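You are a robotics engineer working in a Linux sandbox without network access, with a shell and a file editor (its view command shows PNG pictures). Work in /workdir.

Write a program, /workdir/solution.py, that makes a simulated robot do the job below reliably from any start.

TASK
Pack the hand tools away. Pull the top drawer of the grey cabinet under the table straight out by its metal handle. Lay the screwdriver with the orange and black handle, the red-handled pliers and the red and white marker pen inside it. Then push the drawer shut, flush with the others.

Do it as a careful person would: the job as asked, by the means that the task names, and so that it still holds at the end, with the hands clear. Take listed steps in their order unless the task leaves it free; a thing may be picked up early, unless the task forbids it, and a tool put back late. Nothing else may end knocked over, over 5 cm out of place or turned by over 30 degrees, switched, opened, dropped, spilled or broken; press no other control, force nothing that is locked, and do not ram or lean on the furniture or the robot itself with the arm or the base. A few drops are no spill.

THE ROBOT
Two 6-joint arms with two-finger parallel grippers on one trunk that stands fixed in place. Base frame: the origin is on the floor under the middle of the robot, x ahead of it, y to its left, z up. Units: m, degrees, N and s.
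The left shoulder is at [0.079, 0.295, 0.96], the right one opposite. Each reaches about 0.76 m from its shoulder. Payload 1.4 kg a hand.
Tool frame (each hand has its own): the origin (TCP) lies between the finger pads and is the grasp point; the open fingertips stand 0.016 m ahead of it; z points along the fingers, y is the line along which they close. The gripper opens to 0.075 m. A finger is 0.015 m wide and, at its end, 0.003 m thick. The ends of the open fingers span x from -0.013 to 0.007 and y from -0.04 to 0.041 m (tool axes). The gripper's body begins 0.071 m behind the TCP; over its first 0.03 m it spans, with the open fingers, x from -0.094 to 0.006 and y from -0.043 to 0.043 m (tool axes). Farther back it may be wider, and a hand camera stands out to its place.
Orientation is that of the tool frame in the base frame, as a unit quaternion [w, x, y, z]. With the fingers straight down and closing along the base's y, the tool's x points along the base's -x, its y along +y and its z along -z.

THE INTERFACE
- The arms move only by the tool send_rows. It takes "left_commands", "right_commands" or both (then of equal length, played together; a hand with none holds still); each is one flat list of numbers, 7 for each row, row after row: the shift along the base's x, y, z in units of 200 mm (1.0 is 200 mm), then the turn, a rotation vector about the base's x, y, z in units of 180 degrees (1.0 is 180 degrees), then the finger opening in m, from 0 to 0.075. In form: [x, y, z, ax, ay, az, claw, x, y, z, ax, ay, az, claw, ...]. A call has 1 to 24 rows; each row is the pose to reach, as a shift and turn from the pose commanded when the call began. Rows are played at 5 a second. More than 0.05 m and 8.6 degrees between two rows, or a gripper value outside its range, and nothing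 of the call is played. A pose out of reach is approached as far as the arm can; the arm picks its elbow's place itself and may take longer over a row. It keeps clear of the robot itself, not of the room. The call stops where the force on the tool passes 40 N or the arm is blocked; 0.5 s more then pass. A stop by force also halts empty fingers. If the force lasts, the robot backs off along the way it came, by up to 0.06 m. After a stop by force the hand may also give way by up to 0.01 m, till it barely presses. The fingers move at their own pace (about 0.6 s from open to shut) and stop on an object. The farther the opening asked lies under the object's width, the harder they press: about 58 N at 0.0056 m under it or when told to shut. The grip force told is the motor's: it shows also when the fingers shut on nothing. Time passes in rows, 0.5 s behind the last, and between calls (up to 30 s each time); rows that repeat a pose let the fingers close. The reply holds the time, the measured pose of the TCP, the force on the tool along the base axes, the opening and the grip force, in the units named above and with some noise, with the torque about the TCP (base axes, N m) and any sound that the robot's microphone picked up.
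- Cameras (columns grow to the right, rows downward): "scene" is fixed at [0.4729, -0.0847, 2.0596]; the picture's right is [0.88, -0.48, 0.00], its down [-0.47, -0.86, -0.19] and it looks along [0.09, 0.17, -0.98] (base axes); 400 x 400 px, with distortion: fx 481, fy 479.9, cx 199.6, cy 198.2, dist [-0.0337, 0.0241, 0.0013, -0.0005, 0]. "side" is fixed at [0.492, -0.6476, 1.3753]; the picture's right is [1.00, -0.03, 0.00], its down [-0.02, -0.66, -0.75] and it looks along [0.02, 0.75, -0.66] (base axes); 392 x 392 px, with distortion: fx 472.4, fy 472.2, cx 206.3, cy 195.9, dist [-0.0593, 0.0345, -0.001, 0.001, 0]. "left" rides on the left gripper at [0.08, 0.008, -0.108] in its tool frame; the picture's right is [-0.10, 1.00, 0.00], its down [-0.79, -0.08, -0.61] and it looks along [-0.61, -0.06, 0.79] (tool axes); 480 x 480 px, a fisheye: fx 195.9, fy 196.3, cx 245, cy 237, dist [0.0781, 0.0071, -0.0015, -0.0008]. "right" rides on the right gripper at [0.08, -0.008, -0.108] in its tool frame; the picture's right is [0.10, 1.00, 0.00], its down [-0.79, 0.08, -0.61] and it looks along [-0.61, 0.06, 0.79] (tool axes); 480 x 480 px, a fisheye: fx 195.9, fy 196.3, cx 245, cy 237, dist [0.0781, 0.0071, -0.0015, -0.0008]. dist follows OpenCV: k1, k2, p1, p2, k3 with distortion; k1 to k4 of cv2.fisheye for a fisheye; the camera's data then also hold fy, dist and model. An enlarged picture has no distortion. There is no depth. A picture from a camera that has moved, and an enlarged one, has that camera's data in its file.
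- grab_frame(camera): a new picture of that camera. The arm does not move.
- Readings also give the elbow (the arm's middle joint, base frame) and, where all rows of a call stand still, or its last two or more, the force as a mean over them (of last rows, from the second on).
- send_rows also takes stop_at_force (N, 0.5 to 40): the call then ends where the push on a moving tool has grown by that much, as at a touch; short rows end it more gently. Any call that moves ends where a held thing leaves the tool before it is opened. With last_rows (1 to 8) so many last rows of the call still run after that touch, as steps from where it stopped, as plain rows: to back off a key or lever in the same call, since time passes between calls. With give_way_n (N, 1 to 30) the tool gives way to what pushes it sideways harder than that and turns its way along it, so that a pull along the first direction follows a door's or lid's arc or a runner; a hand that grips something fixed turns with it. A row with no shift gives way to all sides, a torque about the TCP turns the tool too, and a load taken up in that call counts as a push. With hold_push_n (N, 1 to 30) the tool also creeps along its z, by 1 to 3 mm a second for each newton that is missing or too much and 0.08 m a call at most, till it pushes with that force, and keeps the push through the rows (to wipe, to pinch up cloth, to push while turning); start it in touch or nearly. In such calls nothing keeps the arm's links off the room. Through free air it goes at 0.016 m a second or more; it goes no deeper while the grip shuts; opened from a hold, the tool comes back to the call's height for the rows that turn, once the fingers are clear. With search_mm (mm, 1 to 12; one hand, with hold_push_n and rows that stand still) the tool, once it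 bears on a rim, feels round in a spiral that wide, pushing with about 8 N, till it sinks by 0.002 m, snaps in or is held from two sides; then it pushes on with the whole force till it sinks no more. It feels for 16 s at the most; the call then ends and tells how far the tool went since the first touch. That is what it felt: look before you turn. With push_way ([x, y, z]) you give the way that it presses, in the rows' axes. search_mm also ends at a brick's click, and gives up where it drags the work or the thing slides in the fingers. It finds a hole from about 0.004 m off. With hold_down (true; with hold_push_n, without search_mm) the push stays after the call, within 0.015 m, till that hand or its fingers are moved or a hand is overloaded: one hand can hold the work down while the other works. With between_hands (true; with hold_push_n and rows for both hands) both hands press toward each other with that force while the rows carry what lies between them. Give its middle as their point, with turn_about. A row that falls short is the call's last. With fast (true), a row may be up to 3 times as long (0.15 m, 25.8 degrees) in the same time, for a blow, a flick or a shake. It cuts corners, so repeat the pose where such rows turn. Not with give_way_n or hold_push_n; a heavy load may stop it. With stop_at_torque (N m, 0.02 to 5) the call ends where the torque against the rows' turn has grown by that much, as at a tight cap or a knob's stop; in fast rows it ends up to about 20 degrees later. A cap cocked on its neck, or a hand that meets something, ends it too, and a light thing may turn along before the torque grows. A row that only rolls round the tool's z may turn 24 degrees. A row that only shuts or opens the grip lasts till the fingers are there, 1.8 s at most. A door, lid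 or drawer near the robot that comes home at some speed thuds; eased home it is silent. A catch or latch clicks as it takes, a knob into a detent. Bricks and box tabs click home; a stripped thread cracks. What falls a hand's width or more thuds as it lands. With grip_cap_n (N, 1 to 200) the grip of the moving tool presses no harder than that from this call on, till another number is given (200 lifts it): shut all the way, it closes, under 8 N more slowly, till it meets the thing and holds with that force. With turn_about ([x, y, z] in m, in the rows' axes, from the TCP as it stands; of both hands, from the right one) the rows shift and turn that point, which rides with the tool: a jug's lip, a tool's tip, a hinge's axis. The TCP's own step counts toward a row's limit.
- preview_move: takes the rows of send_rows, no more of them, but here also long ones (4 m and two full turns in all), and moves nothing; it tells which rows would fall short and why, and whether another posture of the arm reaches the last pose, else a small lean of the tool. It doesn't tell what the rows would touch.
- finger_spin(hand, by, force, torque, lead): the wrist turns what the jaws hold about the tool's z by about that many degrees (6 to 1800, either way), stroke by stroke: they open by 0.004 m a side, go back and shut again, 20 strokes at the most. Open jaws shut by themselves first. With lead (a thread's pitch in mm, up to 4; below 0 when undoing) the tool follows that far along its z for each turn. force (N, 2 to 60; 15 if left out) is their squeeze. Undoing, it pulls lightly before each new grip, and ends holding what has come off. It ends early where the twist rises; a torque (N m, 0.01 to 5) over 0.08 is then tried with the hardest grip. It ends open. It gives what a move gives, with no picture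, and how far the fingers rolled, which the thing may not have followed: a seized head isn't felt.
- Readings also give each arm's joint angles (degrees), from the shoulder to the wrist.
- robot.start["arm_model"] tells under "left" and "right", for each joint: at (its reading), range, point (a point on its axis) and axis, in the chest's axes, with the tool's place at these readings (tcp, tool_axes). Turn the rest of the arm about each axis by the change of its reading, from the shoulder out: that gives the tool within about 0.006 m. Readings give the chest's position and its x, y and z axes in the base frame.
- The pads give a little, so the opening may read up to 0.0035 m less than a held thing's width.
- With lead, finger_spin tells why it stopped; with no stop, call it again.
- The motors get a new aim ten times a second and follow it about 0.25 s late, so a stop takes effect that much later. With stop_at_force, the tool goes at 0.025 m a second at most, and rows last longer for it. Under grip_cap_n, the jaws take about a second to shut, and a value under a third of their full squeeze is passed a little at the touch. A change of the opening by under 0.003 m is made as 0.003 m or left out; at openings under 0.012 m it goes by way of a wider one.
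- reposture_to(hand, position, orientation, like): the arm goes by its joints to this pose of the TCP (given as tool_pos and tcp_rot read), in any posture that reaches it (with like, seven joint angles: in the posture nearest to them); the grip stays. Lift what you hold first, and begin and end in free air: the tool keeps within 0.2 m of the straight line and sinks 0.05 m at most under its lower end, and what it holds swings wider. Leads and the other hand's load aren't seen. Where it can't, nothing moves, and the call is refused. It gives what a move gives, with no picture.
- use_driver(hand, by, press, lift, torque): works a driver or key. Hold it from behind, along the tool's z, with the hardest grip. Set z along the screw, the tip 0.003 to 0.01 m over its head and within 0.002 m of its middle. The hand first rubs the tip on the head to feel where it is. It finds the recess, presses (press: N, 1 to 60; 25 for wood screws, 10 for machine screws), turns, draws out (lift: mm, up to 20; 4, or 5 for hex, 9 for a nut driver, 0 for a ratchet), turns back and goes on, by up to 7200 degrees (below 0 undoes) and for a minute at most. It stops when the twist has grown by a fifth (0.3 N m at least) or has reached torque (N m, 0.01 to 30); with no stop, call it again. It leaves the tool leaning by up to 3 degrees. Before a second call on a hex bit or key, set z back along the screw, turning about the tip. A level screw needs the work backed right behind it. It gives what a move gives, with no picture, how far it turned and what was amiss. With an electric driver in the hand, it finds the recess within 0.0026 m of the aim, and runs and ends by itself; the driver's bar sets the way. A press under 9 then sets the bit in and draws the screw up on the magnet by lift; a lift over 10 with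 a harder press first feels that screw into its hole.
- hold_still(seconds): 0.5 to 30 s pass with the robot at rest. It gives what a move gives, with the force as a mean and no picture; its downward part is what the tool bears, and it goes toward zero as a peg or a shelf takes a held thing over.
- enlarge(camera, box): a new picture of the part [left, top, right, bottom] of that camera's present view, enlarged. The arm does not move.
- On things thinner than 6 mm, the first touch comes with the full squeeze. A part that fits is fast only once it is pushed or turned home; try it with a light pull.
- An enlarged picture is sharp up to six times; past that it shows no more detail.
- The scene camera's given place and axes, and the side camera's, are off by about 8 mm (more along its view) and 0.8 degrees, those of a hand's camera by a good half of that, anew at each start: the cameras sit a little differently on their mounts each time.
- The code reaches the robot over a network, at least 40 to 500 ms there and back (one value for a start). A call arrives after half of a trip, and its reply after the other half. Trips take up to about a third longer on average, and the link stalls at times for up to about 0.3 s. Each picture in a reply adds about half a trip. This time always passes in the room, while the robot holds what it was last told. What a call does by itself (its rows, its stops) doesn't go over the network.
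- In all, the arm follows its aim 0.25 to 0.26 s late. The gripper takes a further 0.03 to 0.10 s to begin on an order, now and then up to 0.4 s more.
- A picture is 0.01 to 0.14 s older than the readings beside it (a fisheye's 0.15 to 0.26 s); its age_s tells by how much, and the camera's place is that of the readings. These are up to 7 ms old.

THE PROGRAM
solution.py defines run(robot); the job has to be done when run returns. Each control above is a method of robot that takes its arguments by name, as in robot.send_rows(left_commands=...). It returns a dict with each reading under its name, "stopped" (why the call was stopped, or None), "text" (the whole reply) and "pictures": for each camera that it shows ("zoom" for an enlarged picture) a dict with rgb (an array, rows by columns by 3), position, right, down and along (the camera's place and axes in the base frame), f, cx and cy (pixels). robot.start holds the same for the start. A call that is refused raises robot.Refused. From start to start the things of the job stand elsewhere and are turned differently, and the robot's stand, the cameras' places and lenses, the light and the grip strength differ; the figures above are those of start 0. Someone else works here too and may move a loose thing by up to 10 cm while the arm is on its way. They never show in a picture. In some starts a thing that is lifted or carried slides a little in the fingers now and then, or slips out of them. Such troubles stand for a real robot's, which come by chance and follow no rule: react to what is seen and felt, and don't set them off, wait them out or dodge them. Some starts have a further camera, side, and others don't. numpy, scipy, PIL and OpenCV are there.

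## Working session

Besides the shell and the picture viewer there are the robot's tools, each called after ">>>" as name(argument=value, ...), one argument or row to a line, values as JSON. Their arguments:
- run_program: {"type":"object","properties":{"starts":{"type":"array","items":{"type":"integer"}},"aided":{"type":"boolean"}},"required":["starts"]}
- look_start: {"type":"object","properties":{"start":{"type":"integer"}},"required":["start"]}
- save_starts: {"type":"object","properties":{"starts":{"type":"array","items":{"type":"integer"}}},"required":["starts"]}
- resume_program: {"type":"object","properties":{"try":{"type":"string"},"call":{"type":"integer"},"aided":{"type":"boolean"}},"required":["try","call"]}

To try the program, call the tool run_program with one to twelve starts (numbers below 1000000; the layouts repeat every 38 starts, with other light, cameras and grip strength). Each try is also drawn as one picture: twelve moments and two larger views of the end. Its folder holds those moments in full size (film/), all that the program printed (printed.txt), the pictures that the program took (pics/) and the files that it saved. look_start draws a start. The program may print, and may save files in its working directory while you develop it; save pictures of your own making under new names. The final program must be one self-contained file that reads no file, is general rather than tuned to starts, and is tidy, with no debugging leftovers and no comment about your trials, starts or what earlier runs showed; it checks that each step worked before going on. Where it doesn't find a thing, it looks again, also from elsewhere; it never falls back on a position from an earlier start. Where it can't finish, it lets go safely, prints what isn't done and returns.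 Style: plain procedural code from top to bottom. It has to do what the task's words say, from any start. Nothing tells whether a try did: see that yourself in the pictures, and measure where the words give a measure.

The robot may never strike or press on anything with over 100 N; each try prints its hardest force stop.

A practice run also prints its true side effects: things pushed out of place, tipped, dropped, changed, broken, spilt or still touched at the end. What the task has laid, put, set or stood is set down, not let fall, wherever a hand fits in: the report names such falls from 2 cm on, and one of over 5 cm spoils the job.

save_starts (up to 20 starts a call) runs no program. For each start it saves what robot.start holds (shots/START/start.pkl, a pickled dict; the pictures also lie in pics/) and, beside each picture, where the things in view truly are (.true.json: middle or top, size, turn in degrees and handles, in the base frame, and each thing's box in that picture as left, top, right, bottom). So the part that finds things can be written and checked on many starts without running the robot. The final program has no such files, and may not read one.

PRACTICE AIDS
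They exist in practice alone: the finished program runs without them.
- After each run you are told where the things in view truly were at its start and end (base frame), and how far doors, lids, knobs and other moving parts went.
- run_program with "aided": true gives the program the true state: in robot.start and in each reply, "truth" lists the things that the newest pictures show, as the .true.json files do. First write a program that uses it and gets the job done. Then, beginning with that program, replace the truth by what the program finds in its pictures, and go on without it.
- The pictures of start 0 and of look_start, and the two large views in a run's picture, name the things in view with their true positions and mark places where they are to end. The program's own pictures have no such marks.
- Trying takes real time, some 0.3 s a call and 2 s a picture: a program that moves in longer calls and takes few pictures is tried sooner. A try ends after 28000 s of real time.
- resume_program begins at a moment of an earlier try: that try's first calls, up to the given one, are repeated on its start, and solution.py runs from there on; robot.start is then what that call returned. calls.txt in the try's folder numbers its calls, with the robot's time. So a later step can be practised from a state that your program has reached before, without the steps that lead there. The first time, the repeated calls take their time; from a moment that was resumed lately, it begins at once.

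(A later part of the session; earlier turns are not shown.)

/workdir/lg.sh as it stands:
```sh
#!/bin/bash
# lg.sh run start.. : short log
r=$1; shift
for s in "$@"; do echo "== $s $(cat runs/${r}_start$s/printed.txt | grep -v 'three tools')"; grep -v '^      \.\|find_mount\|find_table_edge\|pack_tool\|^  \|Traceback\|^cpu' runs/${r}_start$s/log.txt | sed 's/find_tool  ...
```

```bash
cd /workdir && ./lg.sh 055 413 | grep -v ' [sl] <' | cut -c1-150
```

```text
== 413 

22 mar .64 rD <-.011,.007,-.022,4>
24 find_drawer -.011 [R 0 1 10 10 5.5 <.100,-.050,180>] 
27 mar .67 rD <-.004,.005,-.022,1>
30 mar .55 rD <-.047,.027,-.022,29> fd .030 pick False 
42 mar .63 rD <-.011,.008,-.020,1>
44 find_drawer -.001 [R 0 2 10 5 4.8 <.120,-.040,150>] 
47 mar .71 rD <-.004,.005,-.020,-0>
50 mar .48 rD <-.047,.030,-.020,25> fd .028 pick False 
62 mar .63 rD <-.012,.008,-.020,1>
64 find_drawer -.001 [R 0 1 10 10 7.3 <.100,-.050,180>] 
67 mar .69 rD <-.005,.005,-.020,0>
70 mar .54 rD <-.048,.027,-.020,29> fd .026 pick False 
84 mar .63 rD <-.012,.009,-.020,2>
86 find_drawer .000 
IN <.074,-.017,.526,2>t137 <.136,.056,.527,21>t10 <.130,.091,.536,180>t118 <.152,.008,.518,106>t0 .2766
!! 94 _exp/shut_drawer/push_home/nudge/reach {'heard': 'click'}
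!! 97 _exp/shut_drawer/push_home/nudge/reach stopped in row 2 (R hand): the force on the tool passed its limit 
97 push_home True (-.023 .083 .570)
98 shut_drawer True 
```

```bash
cd /workdir && wc -l src/*.py && cat src/f_job.py
```

```text
   95 src/a_head.py
  179 src/b_see.py
  101 src/b_see2.py
  126 src/c_arm.py
  115 src/d_plan.py
  193 src/e_move.py
  422 src/f_job.py
   77 src/z_dev.py
 1308 total


# ---------------------------------------------------------------- looking

def look(job, camera):
    """A new picture. That of a hand's camera is corrected for its mount and tells which pixels the hand hides."""
    if camera not in SIDE:
        return job.robot.grab_frame(camera=camera)["pictures"][camera]
    job.reading = job.robot.hold_still(seconds=0.5)
    pic = dict(job.robot.grab_frame(camera=camera)["pictures"][camera])
    pose, gap = read_pose(job, camera), gap_of(job, camera)
    job.mount[camera] = max(job.mount[camera], find_mount(pic, pose, gap), key=lambda mount: mount[1])
    pic["position"] = pic["position"] + pose[:3, :3] @ job.mount[camera][0]
    shown = np.ones(pic["rgb"].shape[:2], np.uint8)
    for side in (-1, 1):
        finger = (np.vstack([FINGER_OUTLINE, FINGER_ROOT]) + [0, gap / 2, 0]) * [1, side, 1]
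        pixels = np.int32(project(pic, moved(pose, finger)))
        cv2.fillConvexPoly(shown, cv2.convexHull(pixels), 0)
        shown[pixels[-1, 1] - 20:] = 0
    pic["shown"] = cv2.erode(shown, np.ones((9, 9), np.uint8))
    return pic


def views_of_table(job):
    """Pictures of the table: first from the fixed cameras, then from the left hand swung over it."""
    for hand in SIDE:
        park(job, hand)
    for camera in ("scene", "side"):
        if camera in job.robot.start["pictures"]:
            yield look(job, camera)
    job.opening["left"] = 0.075
    for swing, shoulder in ((35, 5), (-20, 5), (-35, 35), (5, 35), (45, 35)):
        travel(job, "left", pose_at("left", (swing, shoulder, 90 - shoulder, 84, 0, 0)))
        yield look(job, "left")


def note_clutter(job, pic, tool):
    """Notes what else lies on the table, as points of another colour than the wood. Wide things count as taller."""
    view = level_view(pic, tool.place[:2, 3], 0.6, TABLE_Z + 0.008, 0.004)
    points = np.dstack([view.xy, np.full(view.seen.shape, TABLE_Z + 0.012)])
    on_table = (view.seen > 0) & (in_cabinet(job, points)[..., 0] < -0.03)
    hue = view.colour[..., :2]
    odd = on_table & (np.linalg.norm(hue - np.median(hue[on_table], axis=0), axis=-1) > 0.16)
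    balls = splayed(tool.name, tool_balls(tool.name), tool.splay)
    for middle, radius in zip(moved(tool.place, balls[:, :3]), balls[:, 3]):
        odd &= np.linalg.norm(points - middle, axis=-1) > radius + 0.018
    low, tall = [points[ndimage.binary_opening(odd, np.ones((size, size)))] for size in (2, 7)]
    job.table_things = np.vstack([low, tall + 0.02 * UP])


def mind_clutter(job):
    """Sets what the hands keep clear of: the things on the table and the tools already packed."""
    outlines = {name: np.insert(tool_pattern(name, WOOD, 0.004, 0)[0], 2, z, axis=1) for name, z in HALF_HEIGHT.items()}
    laid = [moved(job.cabinet @ place, outlines[name]) for name, place in job.packed.items()]
    job.clutter = cKDTree(np.vstack([job.table_things, *laid]))


def seek_on_table(job, name):
    for pic in views_of_table(job):
        tool = find_tool(pic, name, job.cabinet @ pose_of(-0.25, -0.2, TABLE_Z), 0.55)
        if tool.score > SURE_MATCH[name] and in_cabinet(job, tool.place[:3, 3])[0] < TABLE_LIP + 0.015:
            note_clutter(job, pic, tool)
            return tool
    return None


def seek_in_drawer(job, name):
    """Looks for a tool in the open drawer with the right hand's camera, if need be from two places."""
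    park(job, "left")
    job.opening["right"] = 0.075
    for out, z, yaw in ((0.08, 0.78, 180), (0.14, 0.7, 215)):
        travel(job, "right", job.cabinet @ pose_of(out, 0, z, yaw, 0, 10) @ FINGERS_DOWN)
        tool = find_tool(look(job, "right"), name, job.cabinet @ pose_of(0.06, 0, DRAWER_FLOOR_Z), 0.18)
        if tool.score > SURE_MATCH[name]:
            return tool
    return None


# ---------------------------------------------------------------- the drawer

def handle_pose(job, pulled):
    """The right hand's pose on the bar: slanted under the table while the drawer is in, upright when out."""
    lean, pitch = np.interp(pulled, (0, 0.1, 0.3), (52, 32, 10)), np.interp(pulled, (0, 0.3), (0, -18))
    outs, *others = np.transpose(sorted(job.track))
    across, z = [np.interp(pulled, outs, values) for values in others]
    return job.cabinet @ pose_of(pulled, across, z, 90, lean, pitch) @ FINGERS_DOWN


def hand_out(job):
    """How far out from the shut handle the right hand is."""
    return in_cabinet(job, tcp_of(job, "right"))[0]


def sight_cabinet(job, leeway):
    """Corrects the cabinet's frame by what the right hand's camera sees. False if that is no cabinet."""
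    cabinet, share = find_cabinet(look(job, "right"), tcp_of(job, "right"), job.cabinet, leeway)
    if share > 0.5:
        job.cabinet, job.track = shifted(cabinet, -cabinet[2, 3] * UP), [(0, 0, HANDLE_Z + cabinet[2, 3])]
    return share > 0.5


def sight_drawer(job, hand):
    """Corrects the cabinet's frame by where a hand's camera sees the drawer. Gives the correction."""
    shift = find_drawer(look(job, hand), tcp_of(job, hand), job.cabinet, job.pulled)
    job.cabinet = job.cabinet @ pose_of(0, shift, 0)
    job.track = [(out, across - shift, z) for out, across, z in job.track]
    return shift * job.cabinet[:3, 1]


def locate_cabinet(job):
    """Finds the table's edge from above, and then the cabinet under it with the right hand's camera."""
    for pic in views_of_table(job):
        length, heading, distance = find_table_edge(pic)
        for along in (0.0, 0.2, -0.15) if length > 0.15 else ():
            edge = pose_of(distance / np.cos(np.radians(heading)), 0, 0, heading + 180)
            job.cabinet = edge @ pose_of(-TABLE_LIP, along, 0)
            travel(job, "right", job.cabinet @ pose_of(0.17, 0.0, 0.63, 90, 30, -15) @ FINGERS_DOWN)
            if sight_cabinet(job, 0.08):
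                return
    raise RuntimeError("the cabinet was not found")


def slide_along(job, poses):
    return play(job, "right", joints_for("right", np.array([job.aim["right"], *poses]))[0], SLOW)


def on_bar(job):
    return 0.007 < gap_of(job, "right") < 0.018


def pull_out(job):
    """Draws the bar outward in stages, noting its track: the aim gives way to where the runners lead the hand."""
    for goal in np.linspace(job.pulled, DRAWER_TRAVEL + 0.005, 5)[1:]:
        aim, tcp = in_cabinet(job, [job.aim["right"][:3, 3], tcp_of(job, "right")])
        job.track.append(tuple(tcp + np.clip(aim - tcp, -0.005, 0.005)))
        slide_along(job, handle_pose(job, np.linspace(aim[0], goal, 10)))
        job.pulled = hand_out(job)
        if not on_bar(job):
            break


def open_drawer(job):
    """Grips the top drawer's bar and pulls it straight out, taking hold anew if the bar is missed or lost."""
    for attempt in range(7):
        job.opening["right"], expected = 0.045, handle_pose(job, job.pulled)
        travel(job, "right", expected @ pose_of(0, 0, -0.055 - 0.005 * attempt))
        if job.pulled < 0.01 and not sight_cabinet(job, 0.015):
            continue
        if np.linalg.norm(handle_pose(job, job.pulled) - expected) > 0.015:    # look again from the new place
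            continue
        if settle(job, "right", handle_pose(job, job.pulled)):
            set_fingers(job, "right", 0.0, grip_cap_n=15)
        if on_bar(job):
            pull_out(job)
        opened = on_bar(job) and job.pulled > 0.25
        set_fingers(job, "right", 0.04, grip_cap_n=200)
        reach(job, "right", job.aim["right"] @ pose_of(0, 0, -0.045))
        if opened:
            return
    raise RuntimeError("the drawer could not be pulled out")


def push_home(job):
    """Pushes on in small steps. True once the catch clicks, or the hand stalls where the other fronts are."""
    stalls, clicked = 0, job.reading.get("heard") == "click"
    for _ in range(20):
        before = hand_out(job)
        nudge(job, "right", -0.005 * job.cabinet[:3, 0], step=0.003)
        stalls = stalls + 1 if before - hand_out(job) < 0.002 else 0
        clicked |= job.reading.get("heard") == "click"
        if stalls >= (2 if clicked else 4):
            break
    return clicked or hand_out(job) < -0.023


def shut_drawer(job):
    """Pushes the drawer's front in with shut fingers, over its bar."""
    park(job, "left")
    job.opening["right"] = 0.0
    outs = np.linspace(DRAWER_TRAVEL - 0.015, -0.01, 40)
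    aside = job.cabinet[:3, 1]
    poses = shifted(handle_pose(job, outs), (*0.07 * aside[:2], np.interp(outs, (0.1, 0.25), (0.02, 0.03))))
    poses = poses @ pose_of(0, 0, 0, lean=np.interp(outs, (0, 0.15), (-10, 0)))    # keeps the wrist off the table
    travel(job, "right", shifted(poses[0], 0.08 * aside + 0.04 * UP))
    settle(job, "right", poses[0])
    slide_along(job, poses)
    shut = push_home(job)
    job.pulled = 0.0 if shut else hand_out(job) + 0.03
    nudge(job, "right", 0.08 * job.cabinet[:3, 0] + 0.03 * UP)
    return shut


# ---------------------------------------------------------------- the tools

def way_down(pose):
    """The steepest way down that keeps a thing between the fingers."""
    way = pose[:3, 1] * pose[2, 1] - UP
    return way / np.linalg.norm(way)


def approach(job, tool, relay):
    """Brings a hand over a tool, correcting the tool's place by its camera. Gives the plan once that holds."""
    plan = None
    for height in (HIGH_LOOK, LOW_LOOK) * 3:
        mind_clutter(job)
        plan = plan_transfer(job, tool, relay, plan)
        if plan is None:
            raise RuntimeError(f"no hand can reach the {tool.name}")
        park(job, "left" if plan.hand == "right" else "right")
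        job.opening[plan.hand] = 0.075
        travel(job, plan.hand, shifted(tool.place @ plan.hold, -height * way_down(tool.place @ plan.hold)))
        seen = find_tool(look(job, plan.hand), tool.name, tool.place, 0.15, tracking=True)
        if seen.score < FAIR_MATCH:
            break
        shift = (seen.place - tool.place)[:3, 3]
        along, across, _ = shift @ tool.place[:3, :3]
        steady = abs(along) < 0.04 and abs(across) < 0.015 and abs(turn_between(tool.place, seen.place)[2]) < 8
        if height == LOW_LOOK and steady:
            tool.place = seen.place @ pose_of(-along, 0, 0)    # a low, slanting view tells little about distance
            return plan
        if np.linalg.norm(shift) < 0.035:    # the cameras disagree this much about the tool's neighbours, too
            job.table_things += shift
        tool.place, tool.splay = seen.place, seen.splay
    job.setbacks[tool.name].append(plan.traits)
    return None


def still_there(job, hand, tool, height):
    """Whether a tool still lies where it did, as seen by a hand that has met the table at a height over its goal."""
    pic = look(job, hand)
    pic["position"] -= height * UP
    seen = find_tool(pic, tool.name, tool.place, 0.12, tracking=True)
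    sight = tool.place[:3, 3] - pic["position"]
    stray = np.cross((seen.place - tool.place)[:3, 3], sight / np.linalg.norm(sight))
    return seen.score < FAIR_MATCH or np.linalg.norm(stray) < 0.024


def close_in(job, hand, pose, opening):
    """Narrows the fingers without a pause in which a tool could roll off; a leaning hand sinks meanwhile."""
    for _ in range(3):
        bear_lightly(job, hand)
        sinking = way_down(pose) * abs(pose[2, 1]) * (job.opening[hand] - opening) / 2
        job.opening[hand] = opening
        if nudge(job, hand, sinking, rest=2, gradual=True):
            break
        job.opening[hand] = min(gap_of(job, hand), 0.075)
    bear_lightly(job, hand)


def pick_up(job, tool, plan):
    """Closes the fingers on a tool, their tips kept on the table. If they miss it, they rise again."""
    hand, pose = plan.hand, tool.place @ plan.hold
    uphill = np.clip(pose[2, 1] * (plan.opening - plan.width) / 2, -0.0055, 0.0055)    # the raised finger's leeway
    set_fingers(job, hand, plan.opening)
    height = feel_down(job, hand, pose @ pose_of(0, uphill, 0), way_down(pose))
    if height < 0.025 and (in_drawer(pose) or still_there(job, hand, tool, height)):
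        close_in(job, hand, pose, plan.width + 0.004)
        for force in GRIP_STAGES:
            set_fingers(job, hand, 0.0, grip_cap_n=force)
        if abs(gap_of(job, hand) - plan.width) < 0.01:
            return True
    release(job, hand, plan.opening if holding(job, hand) else job.opening[hand])
    reach(job, hand, shifted(pose, -LOW_LOOK * way_down(pose)))
    return False


def way_onto(job, pose, *load):
    """The hand's poses from carrying height down to just over a pose; for the drawer, round the table's edge."""
    if not in_drawer(pose):
        return [shifted(pose, height * UP) for height in (CARRY_HEIGHT, CARRY_HEIGHT, 0.05)]
    pose = np.linalg.inv(job.cabinet) @ pose
    balls = np.vstack([BODY_BALLS, *load])
    out = max(0, TABLE_LIP + 0.03 - (moved(pose, balls[:, :3])[:, 0] - balls[:, 3]).min())
    high = TABLE_Z + CARRY_HEIGHT - DRAWER_FLOOR_Z
    shifts = [(-0.05 - pose[0, 3], 0, high), (out, 0, high), (out, 0, 0.13), (0, 0, 0.04)]
    return [job.cabinet @ shifted(pose, shift) for shift in shifts]


def way_up(job, pose, load):
    """The hand's poses from a grip up to where it may turn; a tool under the robot's plate is first drawn out."""
    if in_drawer(pose):
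        return way_onto(job, pose, load)[:1:-1]
    ahead = max(0, ROBOT_BOXES[0, 1, 0] + 0.015 - (moved(pose, load[:, :3])[:, 0] - load[:, 3]).min())
    sag = -0.1 * in_cabinet(job, pose[:3, 3])[0]    # an arm that reaches far hangs lower than it reads
    return [shifted(pose, (ahead, 0, height)) for height in (0.01, CARRY_HEIGHT + sag)]


def leave_drawer(job, hand):
    """Takes a hand that is below the table up past its edge."""
    z = job.aim[hand][2, 3]
    if z < TABLE_Z:
        way = way_onto(job, shifted(job.aim[hand], (DRAWER_FLOOR_Z + FINGERTIP - z) * UP))
        travel(job, hand, *[pose for pose in way[:0:-1] if pose[2, 3] > z])


def set_down(job, hand, pose):
    """Lowers the held tool until it bears, lets go and draws the fingers off. False if it was lost before.

    A hand that is held up too high tries again, the way it was pushed aside and nearer the drawer's middle.
    """
    height = feel_down(job, hand, pose, -UP)
    for _ in range(3):
        if height > 0.028 and holding(job, hand):
            pushed = np.clip(tcp_of(job, hand) - pose[:3, 3], -0.02, 0.02) * [1.5, 1.5, 0]
            across = np.clip(in_cabinet(job, pose[:3, 3])[1], -0.015, 0.015)
            pose = shifted(pose, pushed - across * job.cabinet[:3, 1])
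            reach(job, hand, shifted(pose, (height + 0.015) * UP))
            height = feel_down(job, hand, pose, -UP)
    held = holding(job, hand)
    release(job, hand, gap_of(job, hand) + LET_GO)
    nudge(job, hand, -0.05 * way_down(pose))
    return held


def lay_down(job, tool, plan):
    """Carries the held tool to its goal, over table and drawer only. False if it slipped out on the way."""
    hand, load = plan.hand, load_balls(tool.name)
    load[:, :3] = moved(np.linalg.inv(plan.hold), load[:, :3])
    carry(job, hand, load, *way_up(job, tool.place @ plan.laying, load))
    if not in_drawer(tool.place):
        carry(job, hand, load, *way_onto(job, plan.goal @ plan.laying, load)[:-1])
        if holding(job, hand) and in_drawer(plan.goal):
            plan.goal = shifted(plan.goal, sight_drawer(job, hand))
    carry(job, hand, load, *way_onto(job, plan.goal @ plan.laying, load)[-2:])
    laid = holding(job, hand) and set_down(job, hand, plan.goal @ plan.laying)
    if not laid:
        print(f"Trouble: the {tool.name} slipped out of the fingers.")
    leave_drawer(job, hand)
    return laid


def lay_anew(job, name):
    """Takes up a tool that has fallen into the drawer, where it may lie askew, and lays it flat.

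    Gives where it lies in the end, or None if it is not seen there.
    """
    for tries_left in (3, 2, 1, 0):
        tool = seek_in_drawer(job, name)
        if tool is None:
            return None
        sight_drawer(job, "right")
        mind_clutter(job)
        plan = plan_transfer(job, tool, False) if tries_left else None
        if plan is None:
            return tool.place
        job.setbacks[name].append(plan.traits)
        job.opening[plan.hand] = plan.opening
        for stretch in (slice(1, 3), slice(3, 4)):
            pose = off_walls(job, tool.place @ plan.hold, plan.opening / 2 + 0.02)
            travel(job, plan.hand, *way_onto(job, pose)[stretch])
            seen = find_tool(look(job, plan.hand), name, tool.place, 0.06, tracking=True)
            if seen.score > FAIR_MATCH:
                tool.place = seen.place @ pose_of((tool.place - seen.place)[:, 3] @ seen.place[:, 0], 0, 0)
        tool.place = off_walls(job, tool.place, plan.opening / 2 - 0.008)
        if pick_up(job, tool, plan) and lay_down(job, tool, plan):
            return plan.goal
        leave_drawer(job, plan.hand)


def pack_tool(job, name):
    """Brings one tool from the table into the drawer, starting afresh whenever it has moved or slipped."""
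    relay, left_at = True, None
    for _ in range(8):
        tool = seek_on_table(job, name)
        if tool is None:
            break
        plan, left_at = approach(job, tool, relay), None
        if plan is None:
            continue
        job.setbacks[name].append(plan.traits)    # stands unless this grip works
        if pick_up(job, tool, plan) and lay_down(job, tool, plan):
            job.setbacks[name].clear()
            if not in_drawer(plan.goal):
                relay = False
                continue
            left_at = plan.goal
            if seek_in_drawer(job, name):
                break
    if left_at is None and tool is None:
        left_at = lay_anew(job, name)
    if left_at is None:
        raise RuntimeError(f"the {name} could not be {'picked up' if tool else 'found'}")
    job.packed[name] = np.linalg.inv(job.cabinet) @ left_at


def let_go(job):
    """Sets down whatever the hands hold, right under them, and takes them out of the way."""
    for hand in SIDE:
        try:
            if holding(job, hand):
                out, _, z = in_cabinet(job, job.aim[hand][:3, 3])
                surface_z = TABLE_Z if out < TABLE_LIP and z > TABLE_Z - 0.03 else DRAWER_FLOOR_Z
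                set_down(job, hand, shifted(job.aim[hand], (surface_z + FINGERTIP - z) * UP))
            park(job, hand)
        except (RuntimeError, job.robot.Refused) as trouble:
            print(f"The {hand} hand could not be taken away: {trouble}.")


def run(robot):
    job = SimpleNamespace(robot=robot, reading=robot.start, cabinet=pose_of(0, 0, 0, 180),
                          pulled=0.0, packed={}, table_things=np.empty((0, 3)), setbacks={name: [] for name in STROKES},
                          opening=dict.fromkeys(SIDE, 0.075), mount=dict.fromkeys(SIDE, (np.zeros(3), 0.42)))
    job.aim = {hand: read_pose(job, hand) for hand in SIDE}
    try:
        locate_cabinet(job)
        open_drawer(job)
        for name in list(STROKES) * 2:
            try:
                if name not in job.packed:
                    pack_tool(job, name)
            except RuntimeError as trouble:
                print(f"Trouble: {trouble}.")
                let_go(job)
        for _ in range(2):
            if shut_drawer(job):
                break
    except (RuntimeError, robot.Refused) as trouble:
        print(f"Stopped: {trouble}.")
    let_go(job)
    undone = [f"packing the {name}" for name in STROKES if name not in job.packed]
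    undone += ["shutting the drawer"] if job.pulled > 0 else []
    print(f"Not done: {', '.join(undone)}." if undone else "The three tools are in the drawer, and it is shut.")
```

```bash
cd /workdir && cat ed.py && cat src/a_head.py src/d_plan.py src/e_move.py
```

```text
def sub(f,*pairs):
    f='src/'+f;s=open(f).read()
    for a,b in pairs:
        assert a in s,a
        s=s.replace(a,b)
    open(f,'w').write(s)
def between(f,a,b,new):
    f='src/'+f;s=open(f).read();i=s.index(a);j=s.index(b,i+1) if b else len(s);open(f,'w').write(s[:i]+new+s[j:])
"""Packs the screwdriver, the pliers and the marker pen into the cabinet's top drawer.

Lengths are in metres and angles in degrees. A tool's place is (x, y, yaw) of its middle. The
cabinet's frame has its origin on the floor under the shut top handle; its axes point out along
the runners, across the front, and up.
"""
from itertools import product
from types import SimpleNamespace

import cv2
import numpy as np
from scipy import ndimage
from scipy.spatial import cKDTree
from scipy.spatial.transform import Rotation

UP = np.array([0.0, 0.0, 1.0])
SIDE = {"left": 1, "right": -1}

# Furniture.
TABLE_Z = 0.76
TABLE_LIP = 0.013        # the table's edge overhangs the shut handle by this
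HANDLE_Z = 0.552
HANDLE_OUT = 0.042       # from a drawer's front to the middle of its bar
FRONT_THICK = 0.018
FRONT_HALF = 0.117
FRONT_TOP_Z = 0.598
DRAWER_PITCH = 0.096
DRAWER_TRAVEL = 0.315
DRAWER_HALF = 0.10
DRAWER_DEEP = 0.342
DRAWER_FLOOR_Z = 0.516
DRAWER_WALL_Z = 0.586

# Tools, drawn from above as strokes (x0, y0, x1, y1, half width, colour); x runs along the tool.
RED, ORANGE, WHITE = (165, 45, 45), (210, 115, 62), (205, 195, 185)
BLACK, CHROME, STEEL = (58, 52, 48), (95, 84, 70), (135, 127, 118)
WOOD, DRAWER_GREY = (160, 128, 88), (48, 45, 41)
STROKES = {
    "screwdriver": [(-0.100, 0, -0.080, 0, 0.015, ORANGE), (-0.080, 0, -0.045, 0, 0.016, BLACK),
                    (-0.045, 0, -0.021, 0, 0.014, BLACK), (-0.021, 0, 0.002, 0, 0.012, ORANGE),
                    (0.002, 0, 0.089, 0, 0.003, CHROME), (0.089, 0, 0.101, 0, 0.003, BLACK)],
    "pliers": [(-0.086, 0.020, -0.025, 0.020, 0.007, RED), (-0.026, 0.020, 0.017, 0.014, 0.007, RED),
               (-0.086, -0.020, -0.025, -0.020, 0.007, RED), (-0.026, -0.020, 0.017, -0.014, 0.007, RED),
               (0.025, 0, 0.066, 0, 0.012, STEEL), (0.066, 0, 0.086, 0, 0.009, STEEL)],
    "marker": [(-0.0675, 0, -0.059, 0, 0.009, RED), (-0.059, 0, 0.018, 0, 0.009, WHITE),
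               (0.018, 0, 0.0675, 0, 0.009, RED)],
}
HALF_HEIGHT = {"screwdriver": 0.016, "pliers": 0.008, "marker": 0.009}
ANCHOR = {"screwdriver": (-0.01, 0), "pliers": (-0.03, 0.02), "marker": (0.04, 0)}    # a red or orange spot
HINGE_X = {"pliers": 0.036}
SURE_MATCH = {"screwdriver": 0.5, "pliers": 0.5, "marker": 0.6}    # beyond what other things score
FAIR_MATCH = 0.47        # enough for a tool that is known to lie close by
TINT_WEIGHTS = np.float32([1, 1, 0.3])

# Where a tool may be gripped: (x, y, slope of the gripped part, width, finger opening, cost).
GRIP_SPOTS = {
    "screwdriver": [(x, 0, 0, width, 0.07, cost)
                    for x, width, cost in ((-0.05, 0.031, 0.0), (-0.035, 0.028, 0.1), (-0.065, 0.031, 0.2))],
    "pliers": [(-0.005, 0, 0, 0.048, 0.075, 0.0), (-0.03, 0, 0, 0.054, 0.075, 0.5)]
    + [(x, side * y, side * slope, 0.015, 0.04, cost) for side in (-1, 1)
       for x, y, slope, cost in ((-0.015, 0.0185, -0.12, 1.0), (-0.04, 0.02, -0.02, 1.3), (-0.065, 0.02, 0, 2.0))],
    "marker": [(x, 0, 0, 0.018, 0.055, (x / 0.04) ** 2 + (x / 0.044) ** 6) for x in np.linspace(-0.054, 0.054, 9)],
}
LANES = {"screwdriver": 0.045, "pliers": 0.035, "marker": 0.0}    # wished distance from the drawer's middle
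RELAY_COST, AWKWARD_COST = 3.0, 12.0
SETBACK_COSTS = np.array([0.3, 0.3, 0.6, 0, 0])    # for sharing hand, flip, spot, lean or pitch with a failed grip
GRIP_STAGES = (5, 12, 25, 200)    # newtons; a sudden grip would jerk the tool against its neighbours
LET_GO = 0.012           # the fingers open by this much to let go

# An arm's joints are its swing, shoulder and elbow, and its wrist's pitch, yaw and roll.
ARM_BASE = np.array([0.06, 0.3, 0.96])
SHOULDER_OUT, UPPER_ARM, ELBOW_OFFSET, FOREARM, WRIST = 0.02, 0.264, 0.06, 0.245, 0.074
WRIST_TO_TCP = np.array([0.044, 0.0, 0.1663])
LONGEST_CHORD = 0.509    # from shoulder to wrist, with the elbow still bent
LOWEST = np.array([-140, -60, 2, -86, -86, -116])
HIGHEST = np.array([140, 116, 172, 86, 86, 116])
PARKED = {"left": (80, 15, 90, 75, 0, 0), "right": (-90, 15, 90, 75, 0, 0)}
FINGERS_DOWN = np.diag([-1.0, 1.0, -1.0, 1.0])
FINGERTIP = 0.016
HAND_CAMERA = (0.08, 0.0, -0.108)

# A hand's shape, as balls (x, y, z, radius) in its tool frame; a finger's y counts from its pad.
FINGER_BALLS = np.array([(0, 0.004, -0.003, 0.006), (-0.022, 0.006, -0.018, 0.008), (-0.003, 0.009, -0.025, 0.009),
                         (-0.006, 0.014, -0.052, 0.014), (-0.048, 0.009, -0.042, 0.01), (-0.086, 0.004, -0.054, 0.009)])
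BODY_BALLS = np.array([(x, y, -0.076, 0.015) for x in (-0.083, -0.005) for y in (-0.032, 0.032)]
                      + [(-0.044, 0, -0.11, 0.03), (-0.044, 0, -0.166, 0.035), (0.04, 0, -0.11, 0.01),
                         (0.084, 0, -0.114, 0.016)])
ROBOT_BOXES = np.array([[(-0.1, -0.445, 0.775), (0.18, 0.445, 0.895)], [(-0.1, -0.1, 0.0), (0.1, 0.1, 0.8)]])
FINGER_OUTLINE = np.array([(0.006, 0.0192, -0.04), (0.006, 0.0074, -0.012), (0.006, 0.0024, 0.016),
                           (0.006, 0.0007, 0.016), (-0.007, 0.0007, 0.016), (-0.0336, 0.0007, -0.02)])
FINGER_ROOT = np.array([(0.006, 0.029, -0.055), (-0.03, 0.029, -0.07), (-0.094, 0, -0.05)])

SLOW, STEADY, BRISK = 0.012, 0.02, 0.032    # metres to a row
CARRY_HEIGHT = 0.078
HIGH_LOOK, LOW_LOOK = 0.13, 0.05


# ---------------------------------------------------------------- planning

def grid(*axes):
    """Every combination of the given values, as one flat array for each axis."""
    return [axis.ravel() for axis in np.meshgrid(*axes)]


def clutter_room(job, middles, radii):
    """Free room between each ball and the loose things that are not being handled."""
    return np.minimum(job.clutter.query(middles, distance_upper_bound=0.07)[0], 1) - radii


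def strain(job, hand, poses, opening):
    """The cost of lowering a hand to each pose; infinite where it cannot go."""
    joints, reached = joints_for(hand, poses)
    joints, costs = joints[reached], np.full(len(poses), np.inf)
    middles, radii = body_balls(hand, joints, opening)
    room = np.minimum(clearance(job, middles, radii), clearance(job, middles + 0.04 * UP, radii))
    leeway = np.where(in_drawer(poses[reached, None]), room[:, 2 * len(FINGER_BALLS):], np.inf)    # of all but fingers
    free = np.delete(room, [0, len(FINGER_BALLS)], 1).min(1) > 0.001    # only the fingertips may touch
    costs[reached] = (np.where(free & (leeway.min(1) > 0.012), crowding(room, 0.02), np.inf)
                      + 6 * crowding(leeway, 0.028)
                      + crowding(clutter_room(job, middles, radii), 0.012)
                      + 0.5 * crowding(np.minimum(joints - LOWEST, HIGHEST - joints), 12)
                      + 2 * crowding(joints[:, 2:3], 65) + 6 * crowding(joints[:, 2:3], 38))
    return costs


def possible_grips(job, tool, place):
    """All ways in which a hand can grip a tool that lies at a place, the cheapest first.

    A grip's hold is the hand's pose in the tool's frame. Its laying is the same for setting down:
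    pliers that are held by one handle go with the other one raised, so that they do not swing open.
    In the drawer, only the right hand grips, and it opens as little as it may.
    """
    spots, half = np.array(GRIP_SPOTS[tool.name]), HALF_HEIGHT[tool.name]
    edges = [splayed(tool.name, spots[:, :2] + spots[:, 3:4] * [0, side], tool.splay)[:, 1] for side in (-0.5, 0.5)]
    spots[:, 2] += np.sign(spots[:, 1]) * tool.splay
    spots[:, 1], spots[:, 3] = np.mean(edges, axis=0), edges[1] - edges[0]
    if in_drawer(place):
        spots[:, 4] = np.minimum(spots[:, 4], spots[:, 3] + 0.021)
    index, flip, lean, pitch = grid(range(len(spots)), (0, 180), range(-40, 41, 5), range(-20, 46, 5))
    x, y, slope, width, opening, costs = spots[index].T
    holds = pose_of(x, y, half, flip + np.degrees(np.arctan(slope)), lean, pitch) @ FINGERS_DOWN
    rise_x, rise_y, rise_z = np.abs(holds[:, 2, :3]).T
    holds = holds @ pose_of(0, 0, (half - 0.0055 * rise_x - width / 2 * rise_y) / rise_z - FINGERTIP)
    handle = np.sign(y.round(3))
    layings = pose_of(x, y, half, 0, -12 * handle) @ pose_of(-x, -y, -half) @ holds
    uneven = width * rise_y / half
    propped = np.maximum(rise_y - 0.35, 0) * (holds[:, 1, 2] * handle > 0)    # a finger rests on the other handle
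    eye_x, eye_y, eye_z = moved(holds, [HAND_CAMERA])[:, 0].T
    grazing = np.maximum(np.hypot(eye_x, eye_y) / (eye_z + LOW_LOOK) - 1.8, 0)
    costs += (pitch / 45) ** 2 + 2.5 * uneven ** 2 + 0.5 * uneven + 30 * propped + 6 * grazing
    costs[(uneven > 1.35) | (opening - width < 0.02)] = np.inf
    grips = []
    for hand in ["right"] if in_drawer(place) else SIDE:
        traits = np.stack(np.broadcast_arrays(SIDE[hand], flip, index, lean, pitch), -1)
        total = costs + sum((traits == failed) @ SETBACK_COSTS for failed in job.setbacks[tool.name])
        for value in set(opening):
            total[opening == value] += strain(job, hand, place @ holds[opening == value], value)
        grips += [SimpleNamespace(hand=hand, hold=holds[i], laying=layings[i], width=width[i], opening=opening[i],
                                  cost=total[i], traits=traits[i], shallow=uneven[i] > 1)
                  for i in np.flatnonzero(np.isfinite(total))]
    return sorted(grips, key=lambda grip: grip.cost)


def resting_places(job, name, relay):
    """Where a tool may be laid, and the cost of each: in the drawer or, as a relay, on the table before it."""
    balls = load_balls(name)
    out, across, yaw = grid(np.arange(0, 0.2, 0.02), np.linspace(-0.05, 0.05, 11), range(0, 360, 15))
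    places = pose_of(out, across, DRAWER_FLOOR_Z, yaw)
    x, y, _ = np.moveaxis(moved(places, balls[:, :3]), -1, 0)
    room = np.minimum(job.pulled - HANDLE_OUT - FRONT_THICK - x, DRAWER_HALF - abs(y)) - balls[:, 3]
    fits = (room.min(1) > 0.008) & (x.min(1) > -HANDLE_OUT)
    costs = crowding(room, 0.03) + 4 * out + ((abs(across) - LANES[name]) / 0.03) ** 2 * (LANES[name] > 0)
    costs += 60 * LANES[name] * np.sin(np.radians(yaw)) ** 2

    def cramped(spots):
        return crowding(clutter_room(job, moved(spots, balls[:, :3]), balls[:, 3]), 0.015)

    places = job.cabinet @ places[fits]
    costs = costs[fits] + cramped(places)
    if not relay:
        return places, costs
    inward, across, yaw = grid((0, 0.03, 0.06), np.arange(-0.3, 0.16, 0.03), range(0, 360, 15))
    stops = job.cabinet @ pose_of(TABLE_LIP + balls[:, 0].min() - inward, across, TABLE_Z, yaw)
    stretch = np.linalg.norm(stops[:, :2, 3] - ARM_BASE[:2] * [1, SIDE["right"]], axis=1)
    stop_costs = RELAY_COST + 20 * (stretch - stretch.min()) + 2 * np.sin(np.radians(yaw)) ** 2 + cramped(stops)
    return np.vstack([places, stops]), np.r_[costs, costs.min() + stop_costs]


def plan_transfer(job, tool, relay, former=None):
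    """The cheapest grip together with a goal at which to lay the tool, or None if it is out of reach.

    Places are seen only roughly, so a tool that seems just too far off, or too near a wall, is still tried.
    A shallow grip may not last, so it had better not carry the tool beyond the table's edge.
    """
    goals, goal_costs = resting_places(job, tool.name, relay)
    best, least = None, np.inf
    for slack in (0, 0.01, 0.02, 0.035, 0.06):
        nearer = shifted(tool.place, -slack * tool.place[:3, 3] * [1, 1, 0])
        for grip in possible_grips(job, tool, off_walls(job, tool.place, slack) if in_drawer(tool.place) else nearer):
            changes = 0 if former is None else (grip.traits != former.traits).sum()
            totals = grip.cost + 0.3 * changes + 200 * slack + goal_costs + 6 * grip.shallow * in_drawer(goals)
            hopeful = totals < least
            if hopeful.any():
                totals[hopeful] += strain(job, grip.hand, goals[hopeful] @ grip.laying, grip.width + LET_GO)
            if totals.min() < least:
                best, least = grip, totals.min()
                best.goal = goals[totals.argmin()]
        if least < AWKWARD_COST:
            break
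    return best


# ---------------------------------------------------------------- moving

def read_pose(job, hand):
    pose = pose_of(*job.reading[f"{hand}_tool_pos"])
    pose[:3, :3] = Rotation.from_quat(np.roll(job.reading[f"{hand}_tcp_rot"], -1)).as_matrix()
    return pose


def tcp_of(job, hand):
    return np.array(job.reading[f"{hand}_tool_pos"])


def gap_of(job, hand):
    return job.reading[f"{hand}_finger_gap"]


def support(job, hand):
    """The upward force on a hand."""
    return job.reading[f"{hand}_force"][2]


def holding(job, hand):
    return job.opening[hand] == 0 and gap_of(job, hand) > 0.004


def shifted(pose, shift):
    return pose_of(*shift) @ pose


def turn_between(start, end):
    """Rotation vector, in degrees about the base's axes, from one pose to another."""
    return Rotation.from_matrix(end[..., :3, :3] @ np.swapaxes(start[..., :3, :3], -1, -2)).as_rotvec(degrees=True)


def evened(hand, path, step):
    """A path of joint angles, spaced anew so that the hand goes at most a step or 6 degrees at a time."""
    poses = pose_at(hand, path)
    lengths = np.maximum(np.linalg.norm(np.diff(poses[:, :3, 3], axis=0), axis=1) / step,
                         np.linalg.norm(turn_between(poses[:-1], poses[1:]), axis=1) / 6)
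    gone = np.r_[0, np.cumsum(lengths + 1e-9)]
    marks = np.linspace(0, gone[-1], int(gone[-1]) + 2)
    return np.stack([np.interp(marks, gone, joint) for joint in path.T], -1)


def play(job, hand, path, step, rest=0, gradual=False, **options):
    """Takes a hand along a path of joint angles and lets it rest for some rows. False if it was stopped.

    The fingers go to their opening at once or, if gradual, a little in each row.
    """
    poses = pose_at(hand, np.vstack([evened(hand, path, step)[1:]] + [path[-1]] * rest))
    for part in np.split(poses, range(24, len(poses), 24)):
        gap = min(gap_of(job, hand), 0.075) if gradual else job.opening[hand]
        rows = np.c_[(part - job.aim[hand])[:, :3, 3] / 0.2, turn_between(job.aim[hand], part) / 180,
                     np.linspace(gap, job.opening[hand], len(part) + 1)[1:]]
        job.reading = job.robot.send_rows(**{f"{hand}_commands": rows.ravel().tolist()}, **options)
        if job.reading["stopped"] or "out of reach" in job.reading["text"]:
            job.aim[hand] = read_pose(job, hand)
            return False
        job.aim[hand] = part[-1]
    return True


def straight_path(hand, start, end):
    """Joint angles along a straight line, the hand turning the way round that its wrist allows."""
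    shares, turn, paths = np.linspace(0, 1, 40)[:, None], turn_between(start, end), []
    angle = np.linalg.norm(turn)
    for way_round in [turn, turn * (1 - 360 / angle)] if angle > 60 else [turn]:
        poses = start + shares[..., None] * (end - start)
        poses[:, :3, :3] = Rotation.from_rotvec(shares * way_round, degrees=True).as_matrix() @ start[:3, :3]
        paths.append(joints_for(hand, poses)[0])
    return min(paths, key=lambda path: abs(np.diff(path, axis=0)).max())


def reach(job, hand, pose, step=SLOW, **options):
    return play(job, hand, straight_path(hand, job.aim[hand], pose), step, **options)


def nudge(job, hand, shift, **options):
    return reach(job, hand, shifted(job.aim[hand], shift), **options)


def set_fingers(job, hand, opening, **options):
    job.opening[hand] = min(opening, 0.075)
    return reach(job, hand, job.aim[hand], rest=5, **options)


def release(job, hand, opening):
    """Opens a hand where it rests. It first stops pressing, since it would skid as its fingers move."""
    reach(job, hand, read_pose(job, hand))
    set_fingers(job, hand, opening)


def settle(job, hand, pose):
    """Goes gently to a pose, and aims past it while friction keeps the hand off it. False if it meets something."""
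    free = reach(job, hand, pose, stop_at_force=20)
    for _ in range(3):
        miss = pose[:3, 3] - tcp_of(job, hand)
        if free and np.linalg.norm(miss) > 0.003:
            free = nudge(job, hand, np.clip(miss, -0.005, 0.005))
    return free


def cleared(job, hand, path, load):
    """Bends a path of joint angles away from whatever it passes closely, leaving its ends in place."""
    path = evened(hand, path, 0.012)
    index = np.arange(len(path))[:, None]
    freedom = np.minimum(1, np.minimum(index, index[::-1]) / 5)
    probes = np.vstack([np.zeros(6), 0.2 * np.eye(6)])
    for _ in range(60):
        costs = crowding(clearance(job, *body_balls(hand, path[:, None] + probes, job.opening[hand], load)), 0.03)
        slope = np.clip((costs[:, 1:] - costs[:, :1]) / 0.2, -1, 1)
        path = np.clip(path - 0.5 * freedom * ndimage.gaussian_filter1d(slope * freedom, 2, axis=0), LOWEST, HIGHEST)
        path = joints_for(hand, pose_at(hand, path))[0]
    room = clearance(job, *body_balls(hand, path, job.opening[hand], load)).min(1)
    if room.min() < min(0, room[0], room[-1]) - 0.01:
        raise RuntimeError(f"the {hand} arm has no clear way")
    return path


def bend_elbow(job, hand):
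    """Draws in an arm whose elbow has been pushed past straight, where rows cannot bend it again."""
    joints = np.array(job.reading[f"{hand}_joint angles"])
    if joints[3] < 16:
        position = 0.8 * tcp_of(job, hand) + 0.2 * ARM_BASE * [1, SIDE[hand], 1] + 0.03 * UP
        job.reading = job.robot.reposture_to(hand=hand, position=position.tolist(),
                                             orientation=job.reading[f"{hand}_tcp_rot"],
                                             like=(joints + [0, -25, 0, 50, -25, 0, 0]).tolist())
        job.aim[hand] = read_pose(job, hand)


def follow(job, hand, path, step, load=()):
    """Goes along a cleared path, and on again if stopped on the way. Ends early if the load is lost."""
    for _ in range(3):
        path = cleared(job, hand, path, load)
        if play(job, hand, path, step) or (load and not holding(job, hand)):
            return
        bend_elbow(job, hand)
        now = joints_for(hand, job.aim[hand])[0]
        ahead = min(abs(path - now).max(1).argmin() + 4, len(path) - 1)
        path = np.vstack([np.linspace(now, path[ahead], 20), path[ahead:]])
    raise RuntimeError(f"the {hand} arm is blocked")


def travel(job, hand, *poses):
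    """Swings an empty hand through the poses by its joints."""
    corners = joints_for(hand, np.array([job.aim[hand], *poses]))[0]
    follow(job, hand, np.vstack([np.linspace(start, end, 60) for start, end in zip(corners, corners[1:])]), BRISK)


def carry(job, hand, load, *poses):
    """Takes a hand through the poses along straight lines, as long as it holds its load."""
    if holding(job, hand):
        legs = [straight_path(hand, start, end) for start, end in zip([job.aim[hand], *poses], poses)]
        follow(job, hand, np.vstack(legs), STEADY, [load])


def park(job, hand):
    """Takes a hand to its own side, out of the other's way and out of the cameras' view."""
    pose = pose_at(hand, PARKED[hand])
    if not np.allclose(job.aim[hand], pose, atol=0.005):
        travel(job, hand, shifted(job.aim[hand], UP * np.clip(0.9 - job.aim[hand][2, 3], 0, 0.1)), pose)


def feel_down(job, hand, goal, way):
    """Lowers a hand along a way through the goal until it bears on something.

    The force readings are much friction, so a touch is told mainly by the hand's no longer sinking.
    Gives the height over the goal at which it came to rest.
    """
    drift = (job.aim[hand][:3, 3] - tcp_of(job, hand)) * [0.7, 0.7, 0]
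    reach(job, hand, shifted(goal, drift - 0.025 * way))
    stalls = 0
    for _ in range(16):
        if "forearm" in job.reading["text"]:    # it has met the table's edge
            goal, stalls = shifted(goal, 0.015 * job.cabinet[:3, 0]), 0
            nudge(job, hand, 0.015 * job.cabinet[:3, 0])
        miss = goal[:3, 3] - tcp_of(job, hand)
        steering = np.clip(0.6 * (miss - way * miss[2] / way[2]), -0.004, 0.004)
        before = tcp_of(job, hand)[2]
        nudge(job, hand, -0.005 * UP if stalls else 0.005 * way / -way[2] + steering)
        stalls = stalls + 1 if before - tcp_of(job, hand)[2] < 0.002 else 0
        if stalls >= (2 if before - goal[2, 3] < 0.012 else 4) or (stalls and support(job, hand) > 9):
            break
    return tcp_of(job, hand)[2] - goal[2, 3]


def bear_lightly(job, hand):
    """Makes a hand that is in touch press firmly enough to stay down, yet leave its fingers free to slide."""
    for _ in range(5):
        if not 4.5 < support(job, hand) < 8.5:
            nudge(job, hand, 0.003 * np.sign(support(job, hand) - 6) * UP)
```

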